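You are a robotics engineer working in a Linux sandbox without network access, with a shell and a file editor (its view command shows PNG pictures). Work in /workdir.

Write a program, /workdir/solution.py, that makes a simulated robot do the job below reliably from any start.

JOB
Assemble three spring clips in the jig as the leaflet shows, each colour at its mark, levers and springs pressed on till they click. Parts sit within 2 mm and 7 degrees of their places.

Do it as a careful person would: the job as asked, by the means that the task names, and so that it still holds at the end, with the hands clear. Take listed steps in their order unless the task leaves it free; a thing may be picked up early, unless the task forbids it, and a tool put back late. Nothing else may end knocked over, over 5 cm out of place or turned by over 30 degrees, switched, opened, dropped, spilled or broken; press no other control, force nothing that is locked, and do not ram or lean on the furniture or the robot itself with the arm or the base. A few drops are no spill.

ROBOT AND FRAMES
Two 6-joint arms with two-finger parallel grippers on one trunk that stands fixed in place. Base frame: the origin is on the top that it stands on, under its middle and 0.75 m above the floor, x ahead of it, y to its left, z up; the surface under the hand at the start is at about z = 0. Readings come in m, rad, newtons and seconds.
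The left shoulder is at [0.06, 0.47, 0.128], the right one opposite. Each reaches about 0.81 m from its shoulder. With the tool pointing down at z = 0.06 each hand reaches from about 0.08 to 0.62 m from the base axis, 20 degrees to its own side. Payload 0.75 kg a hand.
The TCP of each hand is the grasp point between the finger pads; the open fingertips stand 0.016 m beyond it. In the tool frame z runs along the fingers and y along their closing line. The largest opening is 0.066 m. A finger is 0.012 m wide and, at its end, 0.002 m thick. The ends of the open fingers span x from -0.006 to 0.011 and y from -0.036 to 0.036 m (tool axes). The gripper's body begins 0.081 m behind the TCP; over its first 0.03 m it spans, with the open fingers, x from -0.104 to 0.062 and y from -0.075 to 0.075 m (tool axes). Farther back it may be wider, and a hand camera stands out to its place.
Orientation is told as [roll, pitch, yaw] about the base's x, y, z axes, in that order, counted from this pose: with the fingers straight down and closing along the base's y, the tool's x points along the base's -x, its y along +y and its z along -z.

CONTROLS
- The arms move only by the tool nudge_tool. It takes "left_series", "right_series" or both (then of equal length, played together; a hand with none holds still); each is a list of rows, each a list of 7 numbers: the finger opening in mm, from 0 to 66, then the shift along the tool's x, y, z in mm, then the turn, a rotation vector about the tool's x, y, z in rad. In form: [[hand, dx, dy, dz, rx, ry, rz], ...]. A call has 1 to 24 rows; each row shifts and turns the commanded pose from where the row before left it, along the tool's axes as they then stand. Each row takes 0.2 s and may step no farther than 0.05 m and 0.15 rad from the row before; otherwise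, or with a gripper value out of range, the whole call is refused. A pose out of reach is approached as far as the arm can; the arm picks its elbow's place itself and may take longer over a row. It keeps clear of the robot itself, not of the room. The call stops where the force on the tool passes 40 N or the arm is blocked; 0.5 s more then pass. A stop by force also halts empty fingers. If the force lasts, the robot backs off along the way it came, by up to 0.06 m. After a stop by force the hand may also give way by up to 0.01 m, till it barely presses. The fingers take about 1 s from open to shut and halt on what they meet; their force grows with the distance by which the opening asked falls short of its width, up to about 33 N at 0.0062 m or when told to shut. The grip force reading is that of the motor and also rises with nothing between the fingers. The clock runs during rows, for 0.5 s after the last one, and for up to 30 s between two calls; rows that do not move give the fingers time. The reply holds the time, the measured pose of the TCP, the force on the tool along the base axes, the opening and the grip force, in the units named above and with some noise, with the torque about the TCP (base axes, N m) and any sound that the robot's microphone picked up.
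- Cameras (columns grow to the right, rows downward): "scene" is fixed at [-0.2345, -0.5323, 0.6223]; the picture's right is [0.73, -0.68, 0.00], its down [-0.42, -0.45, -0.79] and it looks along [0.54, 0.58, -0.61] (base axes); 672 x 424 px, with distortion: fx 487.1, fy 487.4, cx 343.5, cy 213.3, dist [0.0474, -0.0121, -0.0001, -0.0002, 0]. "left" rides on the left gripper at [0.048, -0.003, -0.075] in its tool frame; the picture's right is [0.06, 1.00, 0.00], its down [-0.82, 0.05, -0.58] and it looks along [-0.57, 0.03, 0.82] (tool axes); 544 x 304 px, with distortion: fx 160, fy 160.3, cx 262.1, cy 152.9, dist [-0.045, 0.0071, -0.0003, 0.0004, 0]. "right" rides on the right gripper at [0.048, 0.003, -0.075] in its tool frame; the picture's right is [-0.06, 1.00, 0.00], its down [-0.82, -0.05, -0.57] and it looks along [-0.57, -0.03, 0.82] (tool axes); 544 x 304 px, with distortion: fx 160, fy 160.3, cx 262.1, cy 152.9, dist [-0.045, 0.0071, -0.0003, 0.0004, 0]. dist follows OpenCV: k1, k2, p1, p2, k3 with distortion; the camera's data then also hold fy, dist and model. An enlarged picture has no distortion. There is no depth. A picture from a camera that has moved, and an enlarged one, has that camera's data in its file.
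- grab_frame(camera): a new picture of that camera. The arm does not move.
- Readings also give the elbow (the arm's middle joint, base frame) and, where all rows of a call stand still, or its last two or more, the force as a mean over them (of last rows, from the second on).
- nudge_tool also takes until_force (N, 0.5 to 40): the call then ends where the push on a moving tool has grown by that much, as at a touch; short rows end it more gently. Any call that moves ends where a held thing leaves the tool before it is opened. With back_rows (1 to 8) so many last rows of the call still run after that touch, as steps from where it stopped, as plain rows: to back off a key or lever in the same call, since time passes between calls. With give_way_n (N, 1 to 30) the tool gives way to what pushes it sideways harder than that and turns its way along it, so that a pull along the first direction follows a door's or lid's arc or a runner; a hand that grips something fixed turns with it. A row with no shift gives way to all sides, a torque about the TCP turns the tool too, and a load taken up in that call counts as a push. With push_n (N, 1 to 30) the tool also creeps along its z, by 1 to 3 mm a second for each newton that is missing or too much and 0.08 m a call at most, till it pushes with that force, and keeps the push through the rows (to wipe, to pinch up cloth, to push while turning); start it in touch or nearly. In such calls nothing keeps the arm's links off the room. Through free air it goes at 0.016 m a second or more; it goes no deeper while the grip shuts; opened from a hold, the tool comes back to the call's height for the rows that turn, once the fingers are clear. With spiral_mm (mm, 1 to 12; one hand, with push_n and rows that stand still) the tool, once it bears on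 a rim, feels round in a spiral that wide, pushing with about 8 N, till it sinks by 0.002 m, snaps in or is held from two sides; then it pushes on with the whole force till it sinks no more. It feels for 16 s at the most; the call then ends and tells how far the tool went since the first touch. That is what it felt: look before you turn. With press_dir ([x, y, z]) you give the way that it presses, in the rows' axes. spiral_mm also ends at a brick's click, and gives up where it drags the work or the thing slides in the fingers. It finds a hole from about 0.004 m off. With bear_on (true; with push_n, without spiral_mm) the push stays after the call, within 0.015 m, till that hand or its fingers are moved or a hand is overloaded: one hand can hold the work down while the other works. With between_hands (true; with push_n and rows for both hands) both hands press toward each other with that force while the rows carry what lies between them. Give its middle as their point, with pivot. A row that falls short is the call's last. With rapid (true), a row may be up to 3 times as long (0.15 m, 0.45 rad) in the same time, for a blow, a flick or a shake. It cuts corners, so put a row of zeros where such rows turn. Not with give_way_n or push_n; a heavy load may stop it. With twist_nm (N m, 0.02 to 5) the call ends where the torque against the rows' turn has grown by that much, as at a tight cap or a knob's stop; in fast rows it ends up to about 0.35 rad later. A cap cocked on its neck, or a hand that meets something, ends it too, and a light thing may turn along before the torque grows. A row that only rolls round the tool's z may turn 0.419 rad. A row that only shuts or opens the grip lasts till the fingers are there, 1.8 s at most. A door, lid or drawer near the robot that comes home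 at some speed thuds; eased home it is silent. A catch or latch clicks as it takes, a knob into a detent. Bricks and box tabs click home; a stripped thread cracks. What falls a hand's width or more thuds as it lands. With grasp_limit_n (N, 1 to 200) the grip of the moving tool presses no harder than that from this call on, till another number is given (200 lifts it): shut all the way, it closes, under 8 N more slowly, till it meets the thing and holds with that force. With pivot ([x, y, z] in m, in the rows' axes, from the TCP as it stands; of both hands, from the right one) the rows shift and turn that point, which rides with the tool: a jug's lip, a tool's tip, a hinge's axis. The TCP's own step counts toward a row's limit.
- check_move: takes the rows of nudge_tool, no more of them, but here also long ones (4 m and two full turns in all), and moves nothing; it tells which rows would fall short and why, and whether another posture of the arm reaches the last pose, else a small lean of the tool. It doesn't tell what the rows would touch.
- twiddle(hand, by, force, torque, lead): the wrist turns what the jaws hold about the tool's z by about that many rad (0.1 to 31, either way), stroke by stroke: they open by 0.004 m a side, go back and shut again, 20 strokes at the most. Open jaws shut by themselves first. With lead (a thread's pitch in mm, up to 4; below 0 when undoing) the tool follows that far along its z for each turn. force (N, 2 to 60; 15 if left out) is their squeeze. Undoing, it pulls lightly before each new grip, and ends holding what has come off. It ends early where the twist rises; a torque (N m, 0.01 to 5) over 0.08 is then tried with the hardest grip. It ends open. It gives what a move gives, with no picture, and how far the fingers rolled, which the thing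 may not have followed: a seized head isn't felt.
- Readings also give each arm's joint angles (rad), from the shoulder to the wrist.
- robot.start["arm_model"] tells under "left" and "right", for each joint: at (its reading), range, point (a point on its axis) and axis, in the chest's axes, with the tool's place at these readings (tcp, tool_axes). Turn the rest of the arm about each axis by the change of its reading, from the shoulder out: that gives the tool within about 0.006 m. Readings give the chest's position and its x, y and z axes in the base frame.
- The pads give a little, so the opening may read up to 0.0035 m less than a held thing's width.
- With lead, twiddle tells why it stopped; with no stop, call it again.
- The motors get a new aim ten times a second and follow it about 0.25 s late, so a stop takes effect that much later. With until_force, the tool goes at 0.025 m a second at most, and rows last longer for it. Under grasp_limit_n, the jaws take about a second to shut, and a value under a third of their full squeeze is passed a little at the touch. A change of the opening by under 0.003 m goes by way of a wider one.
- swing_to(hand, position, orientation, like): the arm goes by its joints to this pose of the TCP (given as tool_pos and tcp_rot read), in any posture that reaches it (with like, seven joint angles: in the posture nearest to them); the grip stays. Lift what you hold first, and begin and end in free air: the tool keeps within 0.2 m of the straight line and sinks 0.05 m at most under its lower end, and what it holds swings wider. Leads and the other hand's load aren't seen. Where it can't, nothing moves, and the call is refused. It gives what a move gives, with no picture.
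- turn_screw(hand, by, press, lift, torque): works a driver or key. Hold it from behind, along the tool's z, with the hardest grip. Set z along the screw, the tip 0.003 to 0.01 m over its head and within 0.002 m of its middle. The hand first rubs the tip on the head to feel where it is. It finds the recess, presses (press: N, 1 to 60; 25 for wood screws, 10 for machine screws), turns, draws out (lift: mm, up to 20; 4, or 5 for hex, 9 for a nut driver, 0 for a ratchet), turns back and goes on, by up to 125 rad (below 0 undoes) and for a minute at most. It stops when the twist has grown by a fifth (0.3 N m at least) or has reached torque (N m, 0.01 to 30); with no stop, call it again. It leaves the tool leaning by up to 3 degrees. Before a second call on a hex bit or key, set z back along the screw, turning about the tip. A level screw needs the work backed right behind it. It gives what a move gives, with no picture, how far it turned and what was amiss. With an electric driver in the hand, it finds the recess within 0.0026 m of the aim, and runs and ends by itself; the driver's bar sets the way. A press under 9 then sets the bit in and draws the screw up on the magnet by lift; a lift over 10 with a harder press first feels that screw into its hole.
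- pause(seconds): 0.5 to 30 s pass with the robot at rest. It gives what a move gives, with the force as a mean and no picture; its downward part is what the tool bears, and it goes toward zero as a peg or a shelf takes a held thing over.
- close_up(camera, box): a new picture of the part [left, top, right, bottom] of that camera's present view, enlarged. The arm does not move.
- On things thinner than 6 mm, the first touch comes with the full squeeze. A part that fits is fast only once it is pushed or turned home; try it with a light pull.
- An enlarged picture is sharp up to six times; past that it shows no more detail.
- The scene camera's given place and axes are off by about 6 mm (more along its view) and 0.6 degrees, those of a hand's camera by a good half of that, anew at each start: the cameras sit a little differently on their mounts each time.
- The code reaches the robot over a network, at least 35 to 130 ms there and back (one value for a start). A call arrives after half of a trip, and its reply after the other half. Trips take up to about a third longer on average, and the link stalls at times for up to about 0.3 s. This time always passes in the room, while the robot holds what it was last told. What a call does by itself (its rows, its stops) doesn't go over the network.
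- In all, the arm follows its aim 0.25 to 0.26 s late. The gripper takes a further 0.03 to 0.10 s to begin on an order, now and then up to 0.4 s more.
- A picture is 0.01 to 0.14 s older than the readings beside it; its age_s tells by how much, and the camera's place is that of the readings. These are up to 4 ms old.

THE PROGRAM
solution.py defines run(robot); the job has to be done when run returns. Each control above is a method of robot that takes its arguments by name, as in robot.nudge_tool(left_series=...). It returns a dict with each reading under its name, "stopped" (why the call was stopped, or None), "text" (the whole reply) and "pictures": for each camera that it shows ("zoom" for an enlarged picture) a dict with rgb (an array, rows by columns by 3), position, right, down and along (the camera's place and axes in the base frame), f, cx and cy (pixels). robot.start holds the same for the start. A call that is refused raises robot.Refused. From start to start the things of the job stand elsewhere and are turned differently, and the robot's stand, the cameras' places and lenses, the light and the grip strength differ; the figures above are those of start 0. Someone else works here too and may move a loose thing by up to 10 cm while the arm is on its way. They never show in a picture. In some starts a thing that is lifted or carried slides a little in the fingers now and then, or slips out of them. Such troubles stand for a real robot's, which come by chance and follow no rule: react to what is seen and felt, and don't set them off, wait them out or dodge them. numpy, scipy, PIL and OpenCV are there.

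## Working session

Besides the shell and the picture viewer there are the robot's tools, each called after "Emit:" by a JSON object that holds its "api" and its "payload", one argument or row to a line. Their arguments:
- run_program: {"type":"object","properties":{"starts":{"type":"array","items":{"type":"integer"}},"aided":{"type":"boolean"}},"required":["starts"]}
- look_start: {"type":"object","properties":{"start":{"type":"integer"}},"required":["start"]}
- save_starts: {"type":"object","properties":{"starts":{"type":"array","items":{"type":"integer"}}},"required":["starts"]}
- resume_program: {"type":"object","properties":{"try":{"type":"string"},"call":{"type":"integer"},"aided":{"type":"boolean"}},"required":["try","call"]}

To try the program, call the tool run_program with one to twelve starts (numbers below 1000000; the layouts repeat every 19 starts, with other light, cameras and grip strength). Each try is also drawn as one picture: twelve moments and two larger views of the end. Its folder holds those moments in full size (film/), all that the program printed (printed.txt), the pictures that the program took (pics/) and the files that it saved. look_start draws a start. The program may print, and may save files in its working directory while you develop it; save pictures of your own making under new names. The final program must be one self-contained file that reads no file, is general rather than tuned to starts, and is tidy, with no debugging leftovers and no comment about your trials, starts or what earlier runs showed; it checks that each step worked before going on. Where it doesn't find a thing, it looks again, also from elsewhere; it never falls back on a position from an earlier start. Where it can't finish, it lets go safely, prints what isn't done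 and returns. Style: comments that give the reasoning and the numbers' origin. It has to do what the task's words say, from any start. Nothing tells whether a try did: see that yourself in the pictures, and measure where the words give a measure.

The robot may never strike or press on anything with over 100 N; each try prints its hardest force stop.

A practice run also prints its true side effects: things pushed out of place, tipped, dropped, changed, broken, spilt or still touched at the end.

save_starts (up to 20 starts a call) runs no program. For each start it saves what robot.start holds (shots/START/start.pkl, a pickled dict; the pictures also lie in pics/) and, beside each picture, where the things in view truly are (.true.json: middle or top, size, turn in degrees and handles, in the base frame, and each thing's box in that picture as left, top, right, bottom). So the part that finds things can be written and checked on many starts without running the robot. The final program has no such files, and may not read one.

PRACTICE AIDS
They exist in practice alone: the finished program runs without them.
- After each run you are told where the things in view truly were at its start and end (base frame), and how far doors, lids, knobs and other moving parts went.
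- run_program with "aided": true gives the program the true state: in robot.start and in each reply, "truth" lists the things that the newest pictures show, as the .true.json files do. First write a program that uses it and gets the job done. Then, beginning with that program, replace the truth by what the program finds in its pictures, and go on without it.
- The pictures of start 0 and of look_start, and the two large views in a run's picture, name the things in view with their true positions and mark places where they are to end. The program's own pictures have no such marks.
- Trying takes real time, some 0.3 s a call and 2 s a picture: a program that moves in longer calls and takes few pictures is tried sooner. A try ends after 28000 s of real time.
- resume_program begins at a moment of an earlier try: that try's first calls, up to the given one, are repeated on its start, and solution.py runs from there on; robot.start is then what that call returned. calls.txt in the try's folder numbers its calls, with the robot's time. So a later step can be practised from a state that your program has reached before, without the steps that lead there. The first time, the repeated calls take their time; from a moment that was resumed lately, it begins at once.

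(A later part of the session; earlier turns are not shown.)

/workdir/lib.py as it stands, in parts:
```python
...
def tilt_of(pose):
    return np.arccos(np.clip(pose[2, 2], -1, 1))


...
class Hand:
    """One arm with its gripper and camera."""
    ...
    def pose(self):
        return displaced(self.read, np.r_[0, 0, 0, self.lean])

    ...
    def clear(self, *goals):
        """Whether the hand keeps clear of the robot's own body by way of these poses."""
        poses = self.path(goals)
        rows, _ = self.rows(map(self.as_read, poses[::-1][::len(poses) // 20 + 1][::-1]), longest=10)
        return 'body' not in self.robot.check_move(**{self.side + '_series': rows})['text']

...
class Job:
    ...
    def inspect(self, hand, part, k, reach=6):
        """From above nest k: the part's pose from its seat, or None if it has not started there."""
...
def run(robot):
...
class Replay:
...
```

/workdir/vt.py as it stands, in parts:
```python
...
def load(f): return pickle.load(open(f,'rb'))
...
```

Emit:
{"api": "run_program", "payload": {
  "starts": [100,101,103,104,106,107,110,111],
  "aided": true
}}

```text
start 100: the program ran to its end; ended at 1216 s after 874 calls; force stops 0; side effects: none; picture: runs/032_start100/film.png
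truly, at the start (base frame, m): large clip base middle [0.321, 0.269, 0.021], turned -27.0 degrees; large clip base middle [0.298, 0.227, 0.021], turned 148.0 degrees; large clip base middle [0.28, 0.181, 0.021], turned -31.0 degrees; red clip lever middle [0.154, -0.196, 0.017], turned -23.0 degrees; large clip spring middle [0.348, 0.043, 0.006], turned -169.0 degrees; yellow clip lever middle [0.125, -0.237, 0.017], turned -17.0 degrees; large clip spring middle [0.347, -0.149, 0.006], turned -64.0 degrees; blue clip lever middle [0.16, -0.148, 0.017], turned 162.0 degrees; large clip spring middle [0.3, -0.177, 0.006], turned -85.0 degrees; leaflet middle [0.544, -0.014, 0.133], turned -80.0 degrees; ribbed parts board middle [0.3, 0.225, 0.008], turned -119.0 degrees; ribbed parts board middle [0.146, -0.194, 0.008], turned -110.0 degrees; brass thumb nut middle [0.245, 0.45, 0.009], turned 90.0 degrees; brass thumb nut middle [0.18, 0.45, 0.009], turned 90.0 degrees; thick black washer middle [0.41, 0.463, 0.016], turned -90.0 degrees; copper sprue bush middle [0.41, 0.515, 0.019], turned -90.0 degrees
truly, at the end (base frame, m): large clip base middle [0.231, 0.063, 0.026], turned 0.0 degrees; large clip base middle [0.291, 0.199, 0.023], turned -173.0 degrees; large clip base middle [0.278, 0.176, 0.021], turned -31.0 degrees; red clip lever middle [0.226, 0.063, 0.027], turned 0.0 degrees; large clip spring middle [0.218, 0.063, 0.026], turned 178.0 degrees; yellow clip lever middle [0.125, -0.237, 0.017], turned -17.0 degrees; large clip spring middle [0.347, -0.149, 0.006], turned -64.0 degrees; blue clip lever middle [0.16, -0.148, 0.017], turned 162.0 degrees; large clip spring middle [0.3, -0.177, 0.006], turned -85.0 degrees; ribbed parts board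 middle [0.3, 0.225, 0.008], turned -118.0 degrees; ribbed parts board middle [0.146, -0.194, 0.008], turned -110.0 degrees; brass thumb nut middle [0.245, 0.45, 0.009], turned 90.0 degrees; brass thumb nut middle [0.18, 0.45, 0.009], turned 90.0 degrees; brass core insert middle [0.25, 0.525, 0.008], turned -80.0 degrees; black core insert middle [0.18, 0.525, 0.008], turned -87.0 degrees; thick black washer middle [0.41, 0.463, 0.016], turned -90.0 degrees
Not done: the base at the blue mark (no base is to be seen); the base at the yellow mark (no base is to be seen); the blue lever at the blue mark (what it goes on is missing); the yellow lever at the yellow mark (what it goes on is missing); the spring at the blue mark (what it goes on is missing); the spring at the yellow mark (what it goes on is missing)

start 101: the program ran to its end; ended at 938 s after 654 calls; force stops 0; side effects: none; picture: runs/032_start101/film.png
truly, at the start (base frame, m): large clip base middle [0.333, 0.224, 0.021], turned 6.0 degrees; large clip base middle [0.336, 0.176, 0.021], turned -179.0 degrees; large clip base middle [0.346, 0.128, 0.021], turned 2.0 degrees; red clip lever middle [0.241, -0.276, 0.017], turned -33.0 degrees; large clip spring middle [0.353, -0.047, 0.006], turned 6.0 degrees; yellow clip lever middle [0.206, -0.311, 0.017], turned -27.0 degrees; large clip spring middle [0.356, -0.095, 0.006], turned -36.0 degrees; blue clip lever middle [0.256, -0.23, 0.017], turned 152.0 degrees; large clip spring middle [0.49, -0.243, 0.006], turned 24.0 degrees; ribbed parts board middle [0.234, -0.272, 0.008], turned -120.0 degrees; ribbed parts board middle [0.338, 0.176, 0.008], turned -86.0 degrees; leaflet middle [0.539, 0.02, 0.133], turned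 -93.0 degrees; brass thumb nut middle [0.295, 0.4, 0.009], turned 90.0 degrees; brass thumb nut middle [0.23, 0.4, 0.009], turned 90.0 degrees; thick black washer middle [0.46, 0.413, 0.016], turned -90.0 degrees; copper sprue bush middle [0.46, 0.465, 0.019], turned -90.0 degrees
truly, at the end (base frame, m): large clip base middle [0.281, 0.012, 0.026], turned 0.0 degrees; large clip base middle [0.281, -0.05, 0.026], turned 0.0 degrees; large clip base middle [0.282, -0.112, 0.026], turned 0.0 degrees; red clip lever middle [0.276, 0.012, 0.027], turned 0.0 degrees; large clip spring middle [0.268, 0.012, 0.026], turned -178.0 degrees; yellow clip lever middle [0.277, -0.05, 0.027], turned 0.0 degrees; large clip spring middle [0.268, -0.05, 0.026], turned -179.0 degrees; blue clip lever middle [0.269, -0.145, 0.012], turned 62.0 degrees; large clip spring middle [0.49, -0.243, 0.006], turned 24.0 degrees; ribbed parts board middle [0.234, -0.272, 0.008], turned -120.0 degrees; brass thumb nut middle [0.23, 0.4, 0.009], turned 90.0 degrees; brass thumb nut middle [0.295, 0.4, 0.009], turned 90.0 degrees; ribbed parts board middle [0.338, 0.176, 0.008], turned -86.0 degrees; black core insert middle [0.23, 0.475, 0.008], turned -87.0 degrees; brass core insert middle [0.3, 0.475, 0.008], turned -80.0 degrees; brass core insert middle [0.23, 0.535, 0.008], turned -85.0 degrees
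Not done: the blue lever at the blue mark (no blue lever is to be seen); the spring at the blue mark (what it goes on is missing)

start 103: the program ran to its end; ended at 1379 s after 952 calls; force stops 0; side effects: none; picture: runs/032_start103/film.png
truly, at the start (base frame, m): large clip base middle [0.201, 0.25, 0.021], turned -7.0 degrees; large clip base middle [0.193, 0.202, 0.021], turned 168.0 degrees; large clip base middle [0.191, 0.154, 0.021], turned -11.0 degrees; red clip lever middle [0.321, -0.294, 0.017], turned 25.0 degrees; large clip spring middle [0.316, 0.166, 0.006], turned 175.0 degrees; yellow clip lever middle [0.332, -0.342, 0.017], turned 31.0 degrees; large clip spring middle [0.434, -0.205, 0.006], turned 104.0 degrees; blue clip lever middle [0.29, -0.256, 0.017], turned -150.0 degrees; large clip spring middle [0.445, -0.339, 0.006], turned 55.0 degrees; leaflet middle [0.509, 0.047, 0.133], turned -101.0 degrees; ribbed parts board middle [0.196, 0.202, 0.008], turned -99.0 degrees; ribbed parts board middle [0.314, -0.297, 0.008], turned -62.0 degrees; brass thumb nut middle [0.295, 0.4, 0.009], turned 90.0 degrees; brass thumb nut middle [0.23, 0.4, 0.009], turned 90.0 degrees; thick black washer middle [0.46, 0.413, 0.016], turned -90.0 degrees; brass core insert middle [0.3, 0.475, 0.008], turned -80.0 degrees
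truly, at the end (base frame, m): large clip base middle [0.235, 0.141, 0.015], turned 10.0 degrees; large clip base middle [0.282, 0.012, 0.026], turned 0.0 degrees; large clip base middle [0.191, 0.153, 0.021], turned -11.0 degrees; red clip lever middle [0.282, -0.15, 0.012], turned 17.0 degrees; large clip spring middle [0.316, 0.166, 0.006], turned 175.0 degrees; yellow clip lever middle [0.332, -0.342, 0.017], turned 31.0 degrees; large clip spring middle [0.434, -0.205, 0.006], turned 104.0 degrees; blue clip lever middle [0.29, -0.256, 0.017], turned -150.0 degrees; large clip spring middle [0.445, -0.339, 0.006], turned 55.0 degrees; ribbed parts board middle [0.314, -0.297, 0.008], turned -62.0 degrees; ribbed parts board middle [0.196, 0.202, 0.008], turned -99.0 degrees; brass thumb nut middle [0.23, 0.4, 0.009], turned 90.0 degrees; brass thumb nut middle [0.295, 0.4, 0.009], turned 90.0 degrees; brass core insert middle [0.3, 0.475, 0.008], turned -80.0 degrees; thick black washer middle [0.46, 0.413, 0.016], turned -90.0 degrees; steel locating ring middle [0.38, 0.5, 0.005], turned -90.0 degrees
Not done: the base at the blue mark (no base is to be seen); the base at the yellow mark (no base is to be seen); the red lever at the red mark (no red lever is to be seen); the blue lever at the blue mark (what it goes on is missing); the yellow lever at the yellow mark (what it goes on is missing); the spring at the red mark (what it goes on is missing); the spring at the blue mark (what it goes on is missing); the spring at the yellow mark (what it goes on is missing)

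start 104: the program ran to its end; ended at 1320 s after 913 calls; force stops 0; side effects: none; picture: runs/032_start104/film.png
truly, at the start (base frame, m): large clip base middle [0.272, 0.224, 0.021], turned 13.0 degrees; large clip base middle [0.281, 0.177, 0.021], turned -172.0 degrees; large clip base middle [0.296, 0.13, 0.021], turned 9.0 degrees; red clip lever middle [0.219, -0.28, 0.017], turned 26.0 degrees; large clip spring middle [0.407, 0.136, 0.006], turned -75.0 degrees; yellow clip lever middle [0.231, -0.328, 0.017], turned 32.0 degrees; large clip spring middle [0.378, -0.247, 0.006], turned 6.0 degrees; blue clip lever middle [0.187, -0.243, 0.017], turned -149.0 degrees; large clip spring middle [0.329, -0.234, 0.006], turned -31.0 degrees; ribbed parts board middle [0.283, 0.177, 0.008], turned -79.0 degrees; leaflet middle [0.543, 0.075, 0.133], turned -88.0 degrees; ribbed parts board middle [0.212, -0.284, 0.008], turned -61.0 degrees; brass thumb nut middle [0.295, 0.4, 0.009], turned 90.0 degrees; brass thumb nut middle [0.23, 0.4, 0.009], turned 90.0 degrees; thick black washer middle [0.46, 0.413, 0.016], turned -90.0 degrees; brass core insert middle [0.3, 0.475, 0.008], turned -80.0 degrees
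truly, at the end (base frame, m): large clip base middle [0.284, 0.102, 0.016], turned -53.0 degrees; large clip base middle [0.281, 0.013, 0.026], turned 0.0 degrees; large clip base middle [0.296, 0.131, 0.021], turned 8.0 degrees; red clip lever middle [0.281, -0.094, 0.02], turned 78.0 degrees; large clip spring middle [0.407, 0.136, 0.006], turned -75.0 degrees; yellow clip lever middle [0.231, -0.328, 0.017], turned 32.0 degrees; large clip spring middle [0.378, -0.247, 0.006], turned 6.0 degrees; blue clip lever middle [0.187, -0.243, 0.017], turned -149.0 degrees; large clip spring middle [0.329, -0.234, 0.006], turned -31.0 degrees; ribbed parts board middle [0.212, -0.284, 0.008], turned -61.0 degrees; brass thumb nut middle [0.23, 0.4, 0.009], turned 90.0 degrees; ribbed parts board middle [0.283, 0.177, 0.008], turned -79.0 degrees; brass thumb nut middle [0.295, 0.4, 0.009], turned 90.0 degrees; black core insert middle [0.23, 0.475, 0.008], turned -87.0 degrees; brass core insert middle [0.3, 0.475, 0.008], turned -80.0 degrees; brass core insert middle [0.23, 0.535, 0.008], turned -85.0 degrees
Not done: the base at the blue mark (no base is to be seen); the base at the yellow mark (no base is to be seen); the red lever at the red mark (no red lever is to be seen); the blue lever at the blue mark (what it goes on is missing); the yellow lever at the yellow mark (what it goes on is missing); the spring at the red mark (what it goes on is missing); the spring at the blue mark (what it goes on is missing); the spring at the yellow mark (what it goes on is missing)

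start 106: the program ran to its end; ended at 990 s after 708 calls; force stops 0; side effects: none; picture: runs/032_start106/film.png
truly, at the start (base frame, m): large clip base middle [0.188, 0.22, 0.021], turned -23.0 degrees; large clip base middle [0.167, 0.177, 0.021], turned 152.0 degrees; large clip base middle [0.151, 0.13, 0.021], turned -27.0 degrees; red clip lever middle [0.216, -0.315, 0.017], turned 28.0 degrees; large clip spring middle [0.264, 0.14, 0.006], turned 74.0 degrees; yellow clip lever middle [0.23, -0.362, 0.017], turned 34.0 degrees; large clip spring middle [0.327, -0.061, 0.006], turned 136.0 degrees; blue clip lever middle [0.182, -0.279, 0.017], turned -147.0 degrees; large clip spring middle [0.17, -0.195, 0.006], turned -151.0 degrees; leaflet middle [0.521, 0.004, 0.133], turned -73.0 degrees; ribbed parts board middle [0.169, 0.175, 0.008], turned -115.0 degrees; ribbed parts board middle [0.209, -0.319, 0.008], turned -59.0 degrees; brass thumb nut middle [0.245, 0.4, 0.009], turned 90.0 degrees; brass thumb nut middle [0.18, 0.4, 0.009], turned 90.0 degrees; thick black washer middle [0.41, 0.413, 0.016], turned -90.0 degrees; copper sprue bush middle [0.41, 0.465, 0.019], turned -90.0 degrees
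truly, at the end (base frame, m): large clip base middle [0.23, 0.09, 0.004], turned 10.0 degrees; large clip base middle [0.231, 0.012, 0.026], turned 0.0 degrees; large clip base middle [0.231, -0.113, 0.026], turned 0.0 degrees; red clip lever middle [0.227, 0.012, 0.027], turned 0.0 degrees; large clip spring middle [0.218, 0.012, 0.026], turned 0.0 degrees; yellow clip lever middle [0.23, -0.362, 0.017], turned 34.0 degrees; large clip spring middle [0.218, -0.112, 0.026], turned 178.0 degrees; blue clip lever middle [0.227, -0.113, 0.027], turned 0.0 degrees; large clip spring middle [0.17, -0.195, 0.006], turned -151.0 degrees; ribbed parts board middle [0.209, -0.319, 0.008], turned -59.0 degrees; ribbed parts board middle [0.169, 0.175, 0.008], turned -115.0 degrees; thick black washer middle [0.41, 0.413, 0.016], turned -90.0 degrees; copper sprue bush middle [0.41, 0.465, 0.019], turned -90.0 degrees; wooden bush holder middle [0.41, 0.465, 0.009], turned -90.0 degrees; thick black washer middle [0.41, 0.517, 0.016], turned -90.0 degrees; leaflet middle [0.521, 0.004, 0.133], turned -73.0 degrees
Not done: the base at the yellow mark (no base is to be seen); the yellow lever at the yellow mark (what it goes on is missing); the spring at the yellow mark (what it goes on is missing)

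start 107: the program ran to its end; ended at 1116 s after 772 calls; force stops 0; side effects: none; picture: runs/032_start107/film.png
truly, at the start (base frame, m): large clip base middle [0.22, 0.226, 0.021], turned -23.0 degrees; large clip base middle [0.199, 0.183, 0.021], turned 152.0 degrees; large clip base middle [0.184, 0.136, 0.021], turned -27.0 degrees; red clip lever middle [0.165, -0.302, 0.017], turned -36.0 degrees; large clip spring middle [0.364, 0.164, 0.006], turned -94.0 degrees; yellow clip lever middle [0.128, -0.335, 0.017], turned -30.0 degrees; large clip spring middle [0.409, -0.224, 0.006], turned 55.0 degrees; blue clip lever middle [0.182, -0.256, 0.017], turned 149.0 degrees; large clip spring middle [0.374, -0.287, 0.006], turned -117.0 degrees; ribbed parts board middle [0.201, 0.181, 0.008], turned -115.0 degrees; leaflet middle [0.561, -0.081, 0.133], turned -91.0 degrees; ribbed parts board middle [0.158, -0.297, 0.008], turned -123.0 degrees; brass thumb nut middle [0.295, 0.4, 0.009], turned 90.0 degrees; brass thumb nut middle [0.23, 0.4, 0.009], turned 90.0 degrees; thick black washer middle [0.46, 0.413, 0.016], turned -90.0 degrees; brass core insert middle [0.3, 0.475, 0.008], turned -80.0 degrees
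truly, at the end (base frame, m): large clip base middle [0.281, 0.012, 0.026], turned 0.0 degrees; large clip base middle [0.251, -0.081, 0.016], turned 8.0 degrees; large clip base middle [0.281, -0.112, 0.026], turned 0.0 degrees; red clip lever middle [0.277, 0.012, 0.027], turned 1.0 degrees; large clip spring middle [0.268, 0.012, 0.026], turned 179.0 degrees; yellow clip lever middle [0.128, -0.335, 0.017], turned -30.0 degrees; large clip spring middle [0.409, -0.224, 0.006], turned 55.0 degrees; blue clip lever middle [0.277, -0.112, 0.027], turned 0.0 degrees; large clip spring middle [0.268, -0.112, 0.026], turned 1.0 degrees; ribbed parts board middle [0.158, -0.297, 0.008], turned -123.0 degrees; ribbed parts board middle [0.201, 0.181, 0.008], turned -115.0 degrees; brass thumb nut middle [0.23, 0.4, 0.009], turned 90.0 degrees; brass thumb nut middle [0.295, 0.4, 0.009], turned 90.0 degrees; black core insert middle [0.23, 0.475, 0.008], turned -87.0 degrees; brass core insert middle [0.3, 0.475, 0.008], turned -80.0 degrees; brass core insert middle [0.23, 0.535, 0.008], turned -85.0 degrees
Not done: the base at the yellow mark (no base is to be seen); the yellow lever at the yellow mark (what it goes on is missing); the spring at the yellow mark (what it goes on is missing)

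start 110: the program ran to its end; ended at 1278 s after 898 calls; force stops 0; side effects: none; picture: runs/032_start110/film.png
truly, at the start (base frame, m): large clip base middle [0.135, 0.18, 0.021], turned 24.0 degrees; large clip base middle [0.152, 0.136, 0.021], turned -161.0 degrees; large clip base middle [0.176, 0.093, 0.021], turned 20.0 degrees; red clip lever middle [0.333, -0.301, 0.017], turned 26.0 degrees; large clip spring middle [0.37, -0.046, 0.006], turned -17.0 degrees; yellow clip lever middle [0.345, -0.349, 0.017], turned 32.0 degrees; large clip spring middle [0.407, -0.102, 0.006], turned -142.0 degrees; blue clip lever middle [0.301, -0.264, 0.017], turned -149.0 degrees; large clip spring middle [0.305, -0.193, 0.006], turned -143.0 degrees; ribbed parts board middle [0.326, -0.305, 0.008], turned -61.0 degrees; ribbed parts board middle [0.154, 0.136, 0.008], turned -68.0 degrees; leaflet middle [0.575, -0.083, 0.133], turned -90.0 degrees; brass thumb nut middle [0.295, 0.4, 0.009], turned 90.0 degrees; brass thumb nut middle [0.23, 0.4, 0.009], turned 90.0 degrees; thick black washer middle [0.46, 0.413, 0.016], turned -90.0 degrees; brass core insert middle [0.3, 0.475, 0.008], turned -80.0 degrees
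truly, at the end (base frame, m): large clip base middle [0.281, -0.112, 0.026], turned 0.0 degrees; large clip base middle [0.262, -0.079, 0.021], turned 15.0 degrees; large clip base middle [0.281, 0.012, 0.026], turned 0.0 degrees; red clip lever middle [0.277, 0.012, 0.027], turned -1.0 degrees; large clip spring middle [0.269, 0.012, 0.026], turned 1.0 degrees; yellow clip lever middle [0.345, -0.349, 0.017], turned 32.0 degrees; large clip spring middle [0.407, -0.102, 0.006], turned -142.0 degrees; blue clip lever middle [0.284, -0.161, 0.01], turned 38.0 degrees; large clip spring middle [0.305, -0.193, 0.006], turned -143.0 degrees; ribbed parts board middle [0.326, -0.305, 0.008], turned -61.0 degrees; brass thumb nut middle [0.23, 0.4, 0.009], turned 90.0 degrees; brass thumb nut middle [0.295, 0.4, 0.009], turned 90.0 degrees; ribbed parts board middle [0.154, 0.136, 0.008], turned -68.0 degrees; black core insert middle [0.23, 0.475, 0.008], turned -87.0 degrees; brass core insert middle [0.3, 0.475, 0.008], turned -80.0 degrees; brass core insert middle [0.23, 0.535, 0.008], turned -85.0 degrees
Not done: the base at the yellow mark (no base is to be seen); the blue lever at the blue mark (no blue lever is to be seen); the yellow lever at the yellow mark (what it goes on is missing); the spring at the blue mark (what it goes on is missing); the spring at the yellow mark (what it goes on is missing)

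start 111: the program ran to its end; ended at 1028 s after 810 calls; force stops 0; side effects: none; picture: runs/032_start111/film.png
truly, at the start (base frame, m): large clip base middle [0.198, 0.26, 0.021], turned 7.0 degrees; large clip base middle [0.202, 0.212, 0.021], turned -178.0 degrees; large clip base middle [0.212, 0.164, 0.021], turned 3.0 degrees; red clip lever middle [0.187, -0.306, 0.017], turned -1.0 degrees; large clip spring middle [0.361, -0.016, 0.006], turned -21.0 degrees; yellow clip lever middle [0.176, -0.354, 0.017], turned 5.0 degrees; large clip spring middle [0.292, -0.188, 0.006], turned 30.0 degrees; blue clip lever middle [0.175, -0.259, 0.017], turned -176.0 degrees; large clip spring middle [0.279, -0.273, 0.006], turned -157.0 degrees; ribbed parts board middle [0.204, 0.212, 0.008], turned -85.0 degrees; ribbed parts board middle [0.179, -0.306, 0.008], turned -88.0 degrees; leaflet middle [0.572, -0.14, 0.133], turned -93.0 degrees; brass thumb nut middle [0.295, 0.4, 0.009], turned 90.0 degrees; brass thumb nut middle [0.23, 0.4, 0.009], turned 90.0 degrees; thick black washer middle [0.46, 0.413, 0.016], turned -90.0 degrees; brass core insert middle [0.3, 0.475, 0.008], turned -80.0 degrees
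truly, at the end (base frame, m): large clip base middle [0.281, 0.012, 0.026], turned 0.0 degrees; large clip base middle [0.281, -0.112, 0.026], turned 0.0 degrees; large clip base middle [0.176, -0.008, 0.006], turned 5.0 degrees; red clip lever middle [0.277, 0.012, 0.027], turned 0.0 degrees; large clip spring middle [0.268, 0.012, 0.026], turned -179.0 degrees; yellow clip lever middle [0.176, -0.354, 0.017], turned 5.0 degrees; large clip spring middle [0.292, -0.188, 0.006], turned 30.0 degrees; blue clip lever middle [0.181, 0.031, 0.002], turned 3.0 degrees; large clip spring middle [0.279, -0.273, 0.006], turned -157.0 degrees; ribbed parts board middle [0.179, -0.306, 0.008], turned -88.0 degrees; ribbed parts board middle [0.204, 0.212, 0.008], turned -85.0 degrees; brass thumb nut middle [0.23, 0.4, 0.009], turned 90.0 degrees; brass thumb nut middle [0.295, 0.4, 0.009], turned 90.0 degrees; black core insert middle [0.23, 0.475, 0.008], turned -87.0 degrees; brass core insert middle [0.3, 0.475, 0.008], turned -80.0 degrees; brass core insert middle [0.23, 0.535, 0.008], turned -85.0 degrees
Not done: the base at the yellow mark (the nest does not show as it should); the blue lever at the blue mark (the nest does not show as it should); the yellow lever at the yellow mark (what it goes on is missing); the spring at the blue mark (what it goes on is missing); the spring at the yellow mark (what it goes on is missing)
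```

```bash
cd /workdir; for d in runs/032*; do echo == $d; grep -E "DROP|TROUBLE|FAILED|STOPPED" $d/say.txt | cut -c1-130 | head -14; done; grep -h TRUTH runs/032_start100/say.txt | head -1 | cut -c1-900
python3 - <<'E'
import cv2,glob,numpy as np,pickle
ims=[]
for d in sorted(glob.glob('runs/032*')):
    log=pickle.load(open(d+'/log.pkl','rb'))
    for i,(n,k,r) in enumerate(log):
        if n=='grab_frame':
            p=r['pictures'][k['camera']]['rgb'][:,:,::-1]
            im=cv2.resize(p[40:220,130:400],None,fx=1.4,fy=1.4,interpolation=cv2.INTER_CUBIC)
            cv2.putText(im,d[-3:]+' %d'%i,(3,14),0,.5,(0,255,0),1); ims.append(im)
while len(ims)%4: ims.append(ims[0]*0)
cv2.imwrite('v/drops.png',np.vstack([np.hstack(ims[i:i+4]) for i in range(0,len(ims),4)]))
E
```

```text
== runs/032_start100
[43 66s] DROP base 0.18 (284.85 188.88 58.31 | 0.1 0.3 -168.6)
[46 69s] TROUBLE dropped for practice
[167 209s] TROUBLE the base is no longer where it was
[203 258s] TROUBLE no base is to be seen
[239 309s] TROUBLE no base is to be seen
[276 366s] TROUBLE no base is to be seen
[310 413s] TROUBLE no base is to be seen
[344 460s] TROUBLE no base is to be seen
[380 512s] TROUBLE no base is to be seen
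[414 558s] TROUBLE no base is to be seen
[443 597s] TROUBLE no base is to be seen
[480 652s] TROUBLE no base is to be seen
[516 707s] TROUBLE no base is to be seen
[553 761s] TROUBLE no base is to be seen
== runs/032_start101
[106 152s] DROP base 0.21 (199.41 3.84 59.61 | 0.2 0.0 -0.2)
[109 155s] TROUBLE dropped for practice
[261 361s] DROP lever 0.69 (272.03 -148.16 56.11 | 0.0 0.0 44.3)
[264 364s] TROUBLE dropped for practice
[299 412s] TROUBLE no blue lever is to be seen
[333 463s] TROUBLE no blue lever is to be seen
[367 511s] TROUBLE no blue lever is to be seen
[401 559s] TROUBLE no blue lever is to be seen
[435 610s] TROUBLE no blue lever is to be seen
[469 658s] TROUBLE no blue lever is to be seen
[503 707s] TROUBLE no blue lever is to be seen
== runs/032_start103
[43 61s] DROP base 0.39 (230.81 142.49 57.33 | -0.1 0.3 -2.7)
[46 64s] TROUBLE dropped for practice
[130 191s] TROUBLE no base is to be seen
[166 243s] TROUBLE no base is to be seen
[205 300s] TROUBLE no base is to be seen
[246 363s] TROUBLE no base is to be seen
[286 425s] TROUBLE no base is to be seen
[325 482s] TROUBLE no base is to be seen
[361 534s] TROUBLE no base is to be seen
[402 599s] TROUBLE no base is to be seen
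[433 641s] TROUBLE no base is to be seen
[467 688s] TROUBLE no base is to be seen
[508 755s] TROUBLE no base is to be seen
[547 812s] TROUBLE no base is to be seen
== runs/032_start104
[42 58s] DROP base 0.54 (271.87 108.89 55.92 | 0.2 -0.1 4.2)
[45 61s] TROUBLE dropped for practice
[119 159s] TROUBLE no base is to be seen
[155 216s] TROUBLE no base is to be seen
[194 279s] TROUBLE no base is to be seen
[231 331s] TROUBLE no base is to be seen
[267 389s] TROUBLE no base is to be seen
[306 452s] TROUBLE no base is to be seen
[343 504s] TROUBLE no base is to be seen
[379 560s] TROUBLE no base is to be seen
[408 601s] TROUBLE no base is to be seen
[445 654s] TROUBLE no base is to be seen
[481 713s] TROUBLE no base is to be seen
[515 760s] TROUBLE no base is to be seen
== runs/032_start106
[41 55s] DROP base 0.76 (216.04 51.93 56.91 | -0.0 -0.2 -7.0)
[44 58s] TROUBLE dropped for practice
[177 231s] TROUBLE the base is no longer where it was
[219 291s] TROUBLE no base is to be seen
[261 351s] TROUBLE no base is to be seen
[307 421s] TROUBLE no base is to be seen
[349 483s] TROUBLE no base is to be seen
[393 548s] TROUBLE no base is to be seen
[433 608s] TROUBLE no base is to be seen
[475 668s] TROUBLE no base is to be seen
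[652 923s] DROP spring 0.42 (271.40 -86.34 59.80 | 0.1 -0.2 -22.5)
[655 926s] TROUBLE dropped for practice
== runs/032_start107
[111 151s] DROP base 0.74 (251.03 -74.74 58.50 | 0.2 -0.3 2.8)
[114 154s] TROUBLE dropped for practice
[171 232s] TROUBLE the base is no longer where it was
[242 327s] TROUBLE no base is to be seen
[279 380s] TROUBLE no base is to be seen
[315 439s] TROUBLE no base is to be seen
[352 494s] TROUBLE no base is to be seen
[391 548s] TROUBLE no base is to be seen
[427 606s] TROUBLE no base is to be seen
[464 660s] TROUBLE no base is to be seen
[503 716s] TROUBLE no base is to be seen
[649 942s] DROP spring 0.29 (341.53 117.17 57.44 | 0.4 -1.1 -68.7)
[652 944s] TROUBLE dropped for practice
== runs/032_start110
[110 155s] DROP base 0.76 (259.99 -91.96 60.51 | 0.4 -0.3 -1.7)
[113 158s] TROUBLE dropped for practice
[208 276s] TROUBLE no base is to be seen
[248 338s] TROUBLE no base is to be seen
[285 392s] TROUBLE no base is to be seen
[322 446s] TROUBLE no base is to be seen
[358 502s] TROUBLE no base is to be seen
[392 548s] TROUBLE no base is to be seen
[428 599s] TROUBLE no base is to be seen
[464 657s] TROUBLE no base is to be seen
[544 788s] DROP lever 0.75 (280.48 -145.72 56.51 | -0.3 0.3 47.8)
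[547 792s] TROUBLE dropped for practice
[586 842s] TROUBLE no blue lever is to be seen
[623 891s] TROUBLE no blue lever is to be seen
== runs/032_start111
[104 144s] DROP base 0.25 (204.08 -49.47 60.32 | 0.3 -0.5 1.7)
[107 147s] TROUBLE dropped for practice
[243 334s] TROUBLE the nest does not show as it should
[273 365s] TROUBLE the nest does not show as it should
[299 394s] TROUBLE the nest does not show as it should
[327 428s] TROUBLE the nest does not show as it should
[352 455s] TROUBLE the nest does not show as it should
[378 483s] TROUBLE the nest does not show as it should
[403 509s] TROUBLE the nest does not show as it should
[429 538s] TROUBLE the nest does not show as it should
[455 571s] TROUBLE the nest does not show as it should
[517 657s] TROUBLE the nest does not show as it should
[542 684s] TROUBLE the nest does not show as it should
[567 712s] TROUBLE the nest does not show as it should
[46 69s] TRUTH [{'name': 'large clip base', 'centre': [0.321, 0.269, 0.021], 'size': [0.05, 0.022, 0.011], 'yaw': -27.0, 'tilt': 0, 'foot_top_z': [0.015, 0.026]}, {'name': 'large clip base', 'centre': [0.291, 0.198, 0.025], 'size': [0.05, 0.022, 0.011], 'yaw': -174.0, 'tilt': 37, 'foot_top_z': [0.006, 0.045]}, {'name': 'large clip base', 'centre': [0.28, 0.181, 0.021], 'size': [0.05, 0.022, 0.011], 'yaw': -30.0, 'tilt': 0, 'foot_top_z': [0.015, 0.026]}]
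```

View /workdir/v/drops.png

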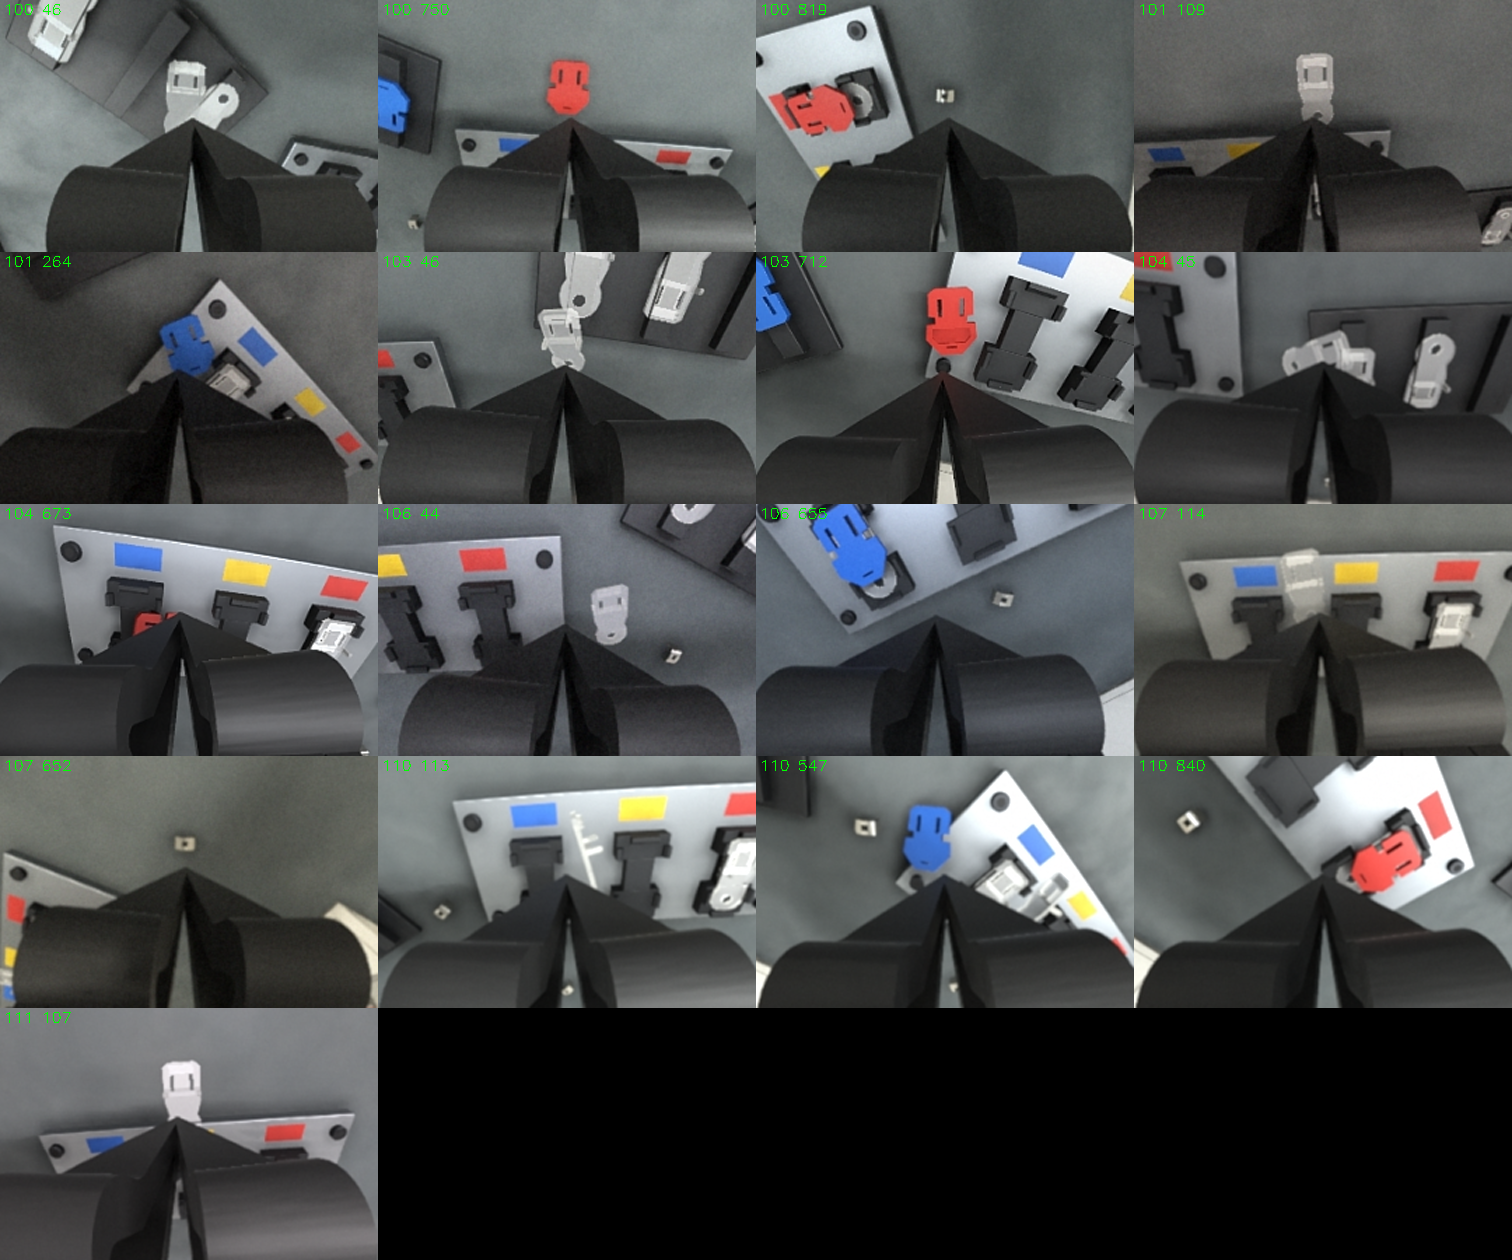

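```bash
cd /workdir; sed -n '/DROP/,$p' runs/032_start111/say.txt | cut -c1-150 | grep -v "TRUTH\|settle" | awk 'NR<=125' | tail -75
```

```text
[219 301s] depth 0
[219 301s] grasp 0 0
[221 304s]   fit base 0.81 (3.88 1.15 -31.27 | 1.1 -12.8 -0.8)
[223 305s]   fit base 0.88 (4.65 -1.58 -29.50 | -1.9 -9.6 0.3)
[225 307s]   fit base 0.85 (6.85 0.46 -9.89 | -0.9 -5.1 0.2)
[230 313s]   fit base 0.85 (7.45 0.68 -1.60 | 0.1 -2.3 0.2)
[239 328s]   fit base 0.84 (5.53 0.73 -1.07 | 0.2 -1.3 0.1)
[240 330s] held (5.63 0.00 -1.17 | 0.0 -0.8 0.0) 21.60
[243 334s]   fit base 0.84 (6.03 -0.16 -1.23 | 0.2 -1.5 -0.4)
[243 334s]   jig 0.20 (285.37 -41.99 24.82 | 0.6 0.5 2.5)
[243 334s] TROUBLE the nest does not show as it should
[254 347s]   fit base 0.64 (-22.73 5.97 -87.91 | -0.6 4.7 4.1)
[254 347s]   identify 0.64 0.46 [1.513 1.458 1.438]
[254 347s] located base right (150.09 4.52 4.02 | 0.0 0.0 4.0)
[255 347s] leaflet
[256 347s] depth 0
[256 347s] grasp 0 0
[258 350s]   fit base 0.54 (18.07 -8.86 -38.90 | 1.0 4.1 -2.0)
[260 351s]   fit base 0.61 (9.89 0.29 -29.51 | 0.2 10.3 -1.6)
[262 352s]   fit base 0.88 (8.36 -0.50 -26.58 | -0.2 7.2 -2.0)
[264 354s]   fit base 0.86 (8.46 -0.34 -9.09 | -0.5 2.6 -1.9)
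[269 360s]   fit base 0.91 (6.45 -0.65 -1.52 | -0.1 1.3 -0.1)
[270 362s] held (6.32 0.00 -1.82 | 0.0 1.0 0.0) 21.60
[273 365s]   fit base 0.81 (6.56 -0.15 -1.26 | 0.7 1.8 -0.8)
[273 365s]   jig 0.26 (282.97 -43.26 22.06 | -0.3 1.7 -1.6)
[273 365s] TROUBLE the nest does not show as it should
[284 379s]   fit base 0.94 (0.12 -0.70 -94.47 | -0.0 -0.6 -1.2)
[284 379s]   identify 0.94 0.45 [1.669 1.614 1.609]
[284 379s] located base right (172.37 -1.99 0.75 | 0.0 0.0 -1.2)
[285 379s] leaflet
[286 379s] depth 0
[286 379s] grasp 0 0
[288 382s]   fit base 0.84 (4.53 -0.04 -30.99 | -0.3 -0.5 0.1)
[290 383s]   fit base 0.85 (5.82 -0.35 -9.78 | -0.2 0.1 0.0)
[295 389s]   fit base 0.86 (5.60 -0.81 -2.02 | 0.0 0.2 -0.0)
[296 391s] held (6.26 0.00 -2.51 | 0.0 -0.0 0.0) 21.60
[299 394s]   fit base 0.82 (6.12 -0.12 -2.07 | -0.4 -0.1 -0.0)
[299 394s]   jig 0.23 (286.09 -42.16 23.96 | -3.5 2.3 0.2)
[299 394s] TROUBLE the nest does not show as it should
[311 411s]   fit base 0.94 (1.14 -1.53 -92.83 | -0.2 -0.4 0.2)
[311 411s]   identify 0.94 0.46 [1.62  1.561 1.559]
[311 411s] located base right (173.56 -0.56 0.98 | 0.0 0.0 0.2)
[312 411s] leaflet
[313 411s] depth 0
[313 411s] grasp 0 0
[315 413s]   fit base 0.83 (4.56 -0.06 -31.56 | -0.1 -0.6 0.2)
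[317 415s]   fit base 0.85 (5.37 0.55 -9.85 | 0.1 0.3 0.1)
[323 423s]   fit base 0.88 (5.24 -0.81 -1.48 | -0.0 0.4 0.1)
[324 425s] held (5.25 0.00 -1.78 | 0.0 0.3 0.0) 21.60
[327 428s]   fit base 0.81 (5.51 -0.08 -1.58 | -0.2 0.2 0.1)
[327 428s]   jig 0.25 (286.01 -42.11 23.61 | -2.7 3.0 0.8)
[327 428s] TROUBLE the nest does not show as it should
[338 442s]   fit base 0.92 (0.59 -1.41 -92.42 | -0.1 -0.2 -0.5)
[338 442s]   identify 0.92 0.46 [1.7   1.638 1.64 ]
[338 442s] located base right (173.57 -2.16 0.80 | 0.0 0.0 -0.4)
[339 442s] leaflet
[340 442s] depth 0
[340 442s] grasp 0 0
[342 445s]   fit base 0.83 (4.33 0.79 -30.81 | 0.1 -0.6 0.0)
[344 446s]   fit base 0.85 (5.53 0.07 -9.14 | 0.2 0.2 0.0)
[348 449s]   fit base 0.87 (5.56 -0.10 -1.52 | 0.3 0.3 -0.0)
[349 451s] held (5.13 0.00 -1.63 | 0.0 0.2 0.0) 21.60
[352 455s]   fit base 0.81 (5.30 -0.19 -3.45 | -0.2 0.8 -0.4)
[352 455s]   jig 0.24 (285.92 -41.94 23.70 | -2.8 2.6 0.5)
[352 455s] TROUBLE the nest does not show as it should
[363 468s]   fit base 0.91 (1.79 0.48 -90.70 | 0.3 -0.4 -0.8)
[363 468s]   identify 0.91 0.46 [1.798 1.737 1.735]
[363 468s] located base right (173.58 -0.32 0.91 | 0.0 0.0 -0.6)
[364 468s] leaflet
[365 468s] depth 0
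[365 468s] grasp 0 0
[367 470s]   fit base 0.83 (4.49 0.28 -31.11 | 0.1 -0.6 0.2)
[369 472s]   fit base 0.85 (5.30 0.60 -9.87 | -0.0 0.3 0.1)
[374 477s]   fit base 0.86 (5.41 -0.13 -0.83 | 0.0 0.4 0.1)
[375 479s] held (5.88 0.00 -0.92 | 0.0 0.1 0.0) 21.60
```

```bash
cd /workdir; cat > t_tilt.py <<'E'
import sys,glob,io,contextlib
import lib
from lib import *
lib.checkpoint=lambda *a,**k:None
lib.say=lambda *a:None
rec=[]
lt=Hand.learn_tilt
def learn(self,thing):
    import inspect
    who=inspect.stack()[1].function
    e=tilt_of(self.pose@thing)
    H=self.jacobian[3:5]; S=H@(self.slack_doubt+np.eye(6)*np.radians(.3)**2)@H.T+np.eye(2)*np.radians(.4)**2
    v=np.cross((self.pose@thing)[:3,2],[0,0,1])[:2]
    rec.append((who,np.degrees(e),np.sqrt(v@inv(S)@v)))
    return lt(self,thing)
Hand.learn_tilt=learn
for d in sys.argv[1:]:
    rec.clear()
    try: run(Replay(d+'/log.pkl'))
    except AssertionError as e: print('diverged',e)
    for who in('refind','learn_jig'):
        r=np.array([x[1:] for x in rec if x[0]==who]); print(d,who,len(r),np.sort(r[:,0])[-5:].round(1),np.sort(r[:,1])[-4:].round(1),flush=True)
E
(python3 t_tilt.py runs/031_start10[0-2] > /tmp/a.txt 2>&1 &  python3 t_tilt.py runs/031_start10[3-5] > /tmp/b.txt 2>&1; wait); cat /tmp/a.txt /tmp/b.txt
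```

```text
All three clips are assembled.
runs/031_start100 refind 25 [0.5 0.7 1.  1.1 1.3] [1.2 1.4 1.6 1.9]
runs/031_start100 learn_jig 53 [0.7 0.7 0.8 1.7 2.1] [1.  1.  1.  1.2]
All three clips are assembled.
runs/031_start101 refind 26 [0.5 0.6 0.8 1.1 1.2] [1.  1.4 1.6 1.7]
runs/031_start101 learn_jig 53 [0.7 0.7 1.1 1.6 3.3] [0.9 1.  1.3 1.5]
All three clips are assembled.
runs/031_start102 refind 30 [0.7 0.7 0.7 0.8 1.1] [1.  1.1 1.3 1.4]
runs/031_start102 learn_jig 44 [0.8 0.9 1.  1.1 2.6] [1.3 1.3 1.3 1.6]
All three clips are assembled.
runs/031_start103 refind 23 [0.6 0.6 0.7 1.1 1.2] [1.  1.1 1.4 1.8]
runs/031_start103 learn_jig 44 [0.6 0.7 0.7 2.2 3.3] [1.  1.1 1.1 1.3]
All three clips are assembled.
runs/031_start104 refind 22 [0.7 0.7 0.7 0.8 0.9] [1.  1.2 1.3 1.6]
runs/031_start104 learn_jig 48 [0.6 0.7 0.7 2.5 4.8] [1.  1.1 1.2 1.8]
All three clips are assembled.
runs/031_start105 refind 28 [0.5 0.5 0.6 0.9 0.9] [0.8 1.  1.2 1.2]
runs/031_start105 learn_jig 44 [1.  1.  1.9 2.1 4.4] [1.3 1.4 1.7 2.6]
```

```bash
cd /workdir; awk 'length>100 {print FILENAME": "FNR": "length}' src/*.py; grep -n "say(\|checkpoint(" src/*.py | cut -c1-90; which flake8 pycodestyle pyflakes pylint
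```

```text
src/20_shapes.py: 86: 101
src/20_shapes.py: 100: 107
src/20_shapes.py: 101: 103
src/30_vision.py: 34: 102
src/30_vision.py: 38: 101
src/30_vision.py: 55: 105
src/30_vision.py: 60: 101
src/30_vision.py: 69: 101
src/30_vision.py: 116: 102
src/30_vision.py: 139: 104
src/40_hand.py: 43: 102
src/40_hand.py: 66: 106
src/40_hand.py: 221: 101
src/40_hand.py: 234: 106
src/40_hand.py: 297: 102
src/40_hand.py: 307: 102
src/50_survey.py: 34: 102
src/50_survey.py: 102: 108
src/50_survey.py: 114: 103
src/50_survey.py: 132: 103
src/50_survey.py: 158: 101
src/60_job.py: 21: 101
src/60_job.py: 33: 101
src/60_job.py: 35: 123
src/60_job.py: 36: 109
src/60_job.py: 38: 127
src/60_job.py: 39: 110
src/60_job.py: 66: 101
src/60_job.py: 130: 101
src/60_job.py: 131: 110
src/60_job.py: 147: 103
src/60_job.py: 173: 102
src/60_job.py: 186: 105
src/60_job.py: 204: 104
src/60_job.py: 249: 109
src/60_job.py: 267: 113
src/60_job.py: 324: 104
src/60_job.py: 333: 112
src/60_job.py: 349: 101
src/60_job.py: 368: 112
src/60_job.py: 430: 112
src/60_job.py: 446: 101
src/40_hand.py:314:        say('cal', quality, pose)
src/60_job.py:160:                    say('located', part.name, hand.side, pose)
src/60_job.py:177:        say('  identify', quality, doubt, view.colour_at(put(seen, part.
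src/60_job.py:205:        say('leaflet', *([self.leaflet.foot, self.leaflet.half] if self.
src/60_job.py:214:                say('depth', depth(option))
src/60_job.py:220:        say('grasp', quarters, pitch)
src/60_job.py:250:        say('held', hand.held, hand.gap)
src/60_job.py:311:        say('  jig', quality, hand.pose @ jig)
src/60_job.py:333:        if norm(difference(held, hand.held) * [1, 1, 1, 30, 30, 30]) > 2
src/60_job.py:373:            say('part in seat', place)
src/60_job.py:407:        say(part.name, 'in seat', place, view.colour_at(put(pose, part.p
src/60_job.py:429:                say('RESULT', part.name, k, hand.clicked, place)
src/60_job.py:469:                say('TROUBLE', trouble)
src/60_job.py:470:                checkpoint(self)
src/60_job.py:512:                checkpoint(self)
src/60_job.py:528:        checkpoint(job)which: no flake8 in (/usr/local/sbin:/usr/local/bin:/usr/sbin:/usr/bin:/sbin:/bin)
which: no pycodestyle in (/usr/local/sbin:/usr/local/bin:/usr/sbin:/usr/bin:/sbin:/bin)
which: no pyflakes in (/usr/local/sbin:/usr/local/bin:/usr/sbin:/usr/bin:/sbin:/bin)
which: no pylint in (/usr/local/sbin:/usr/local/bin:/usr/sbin:/usr/bin:/sbin:/bin)
```

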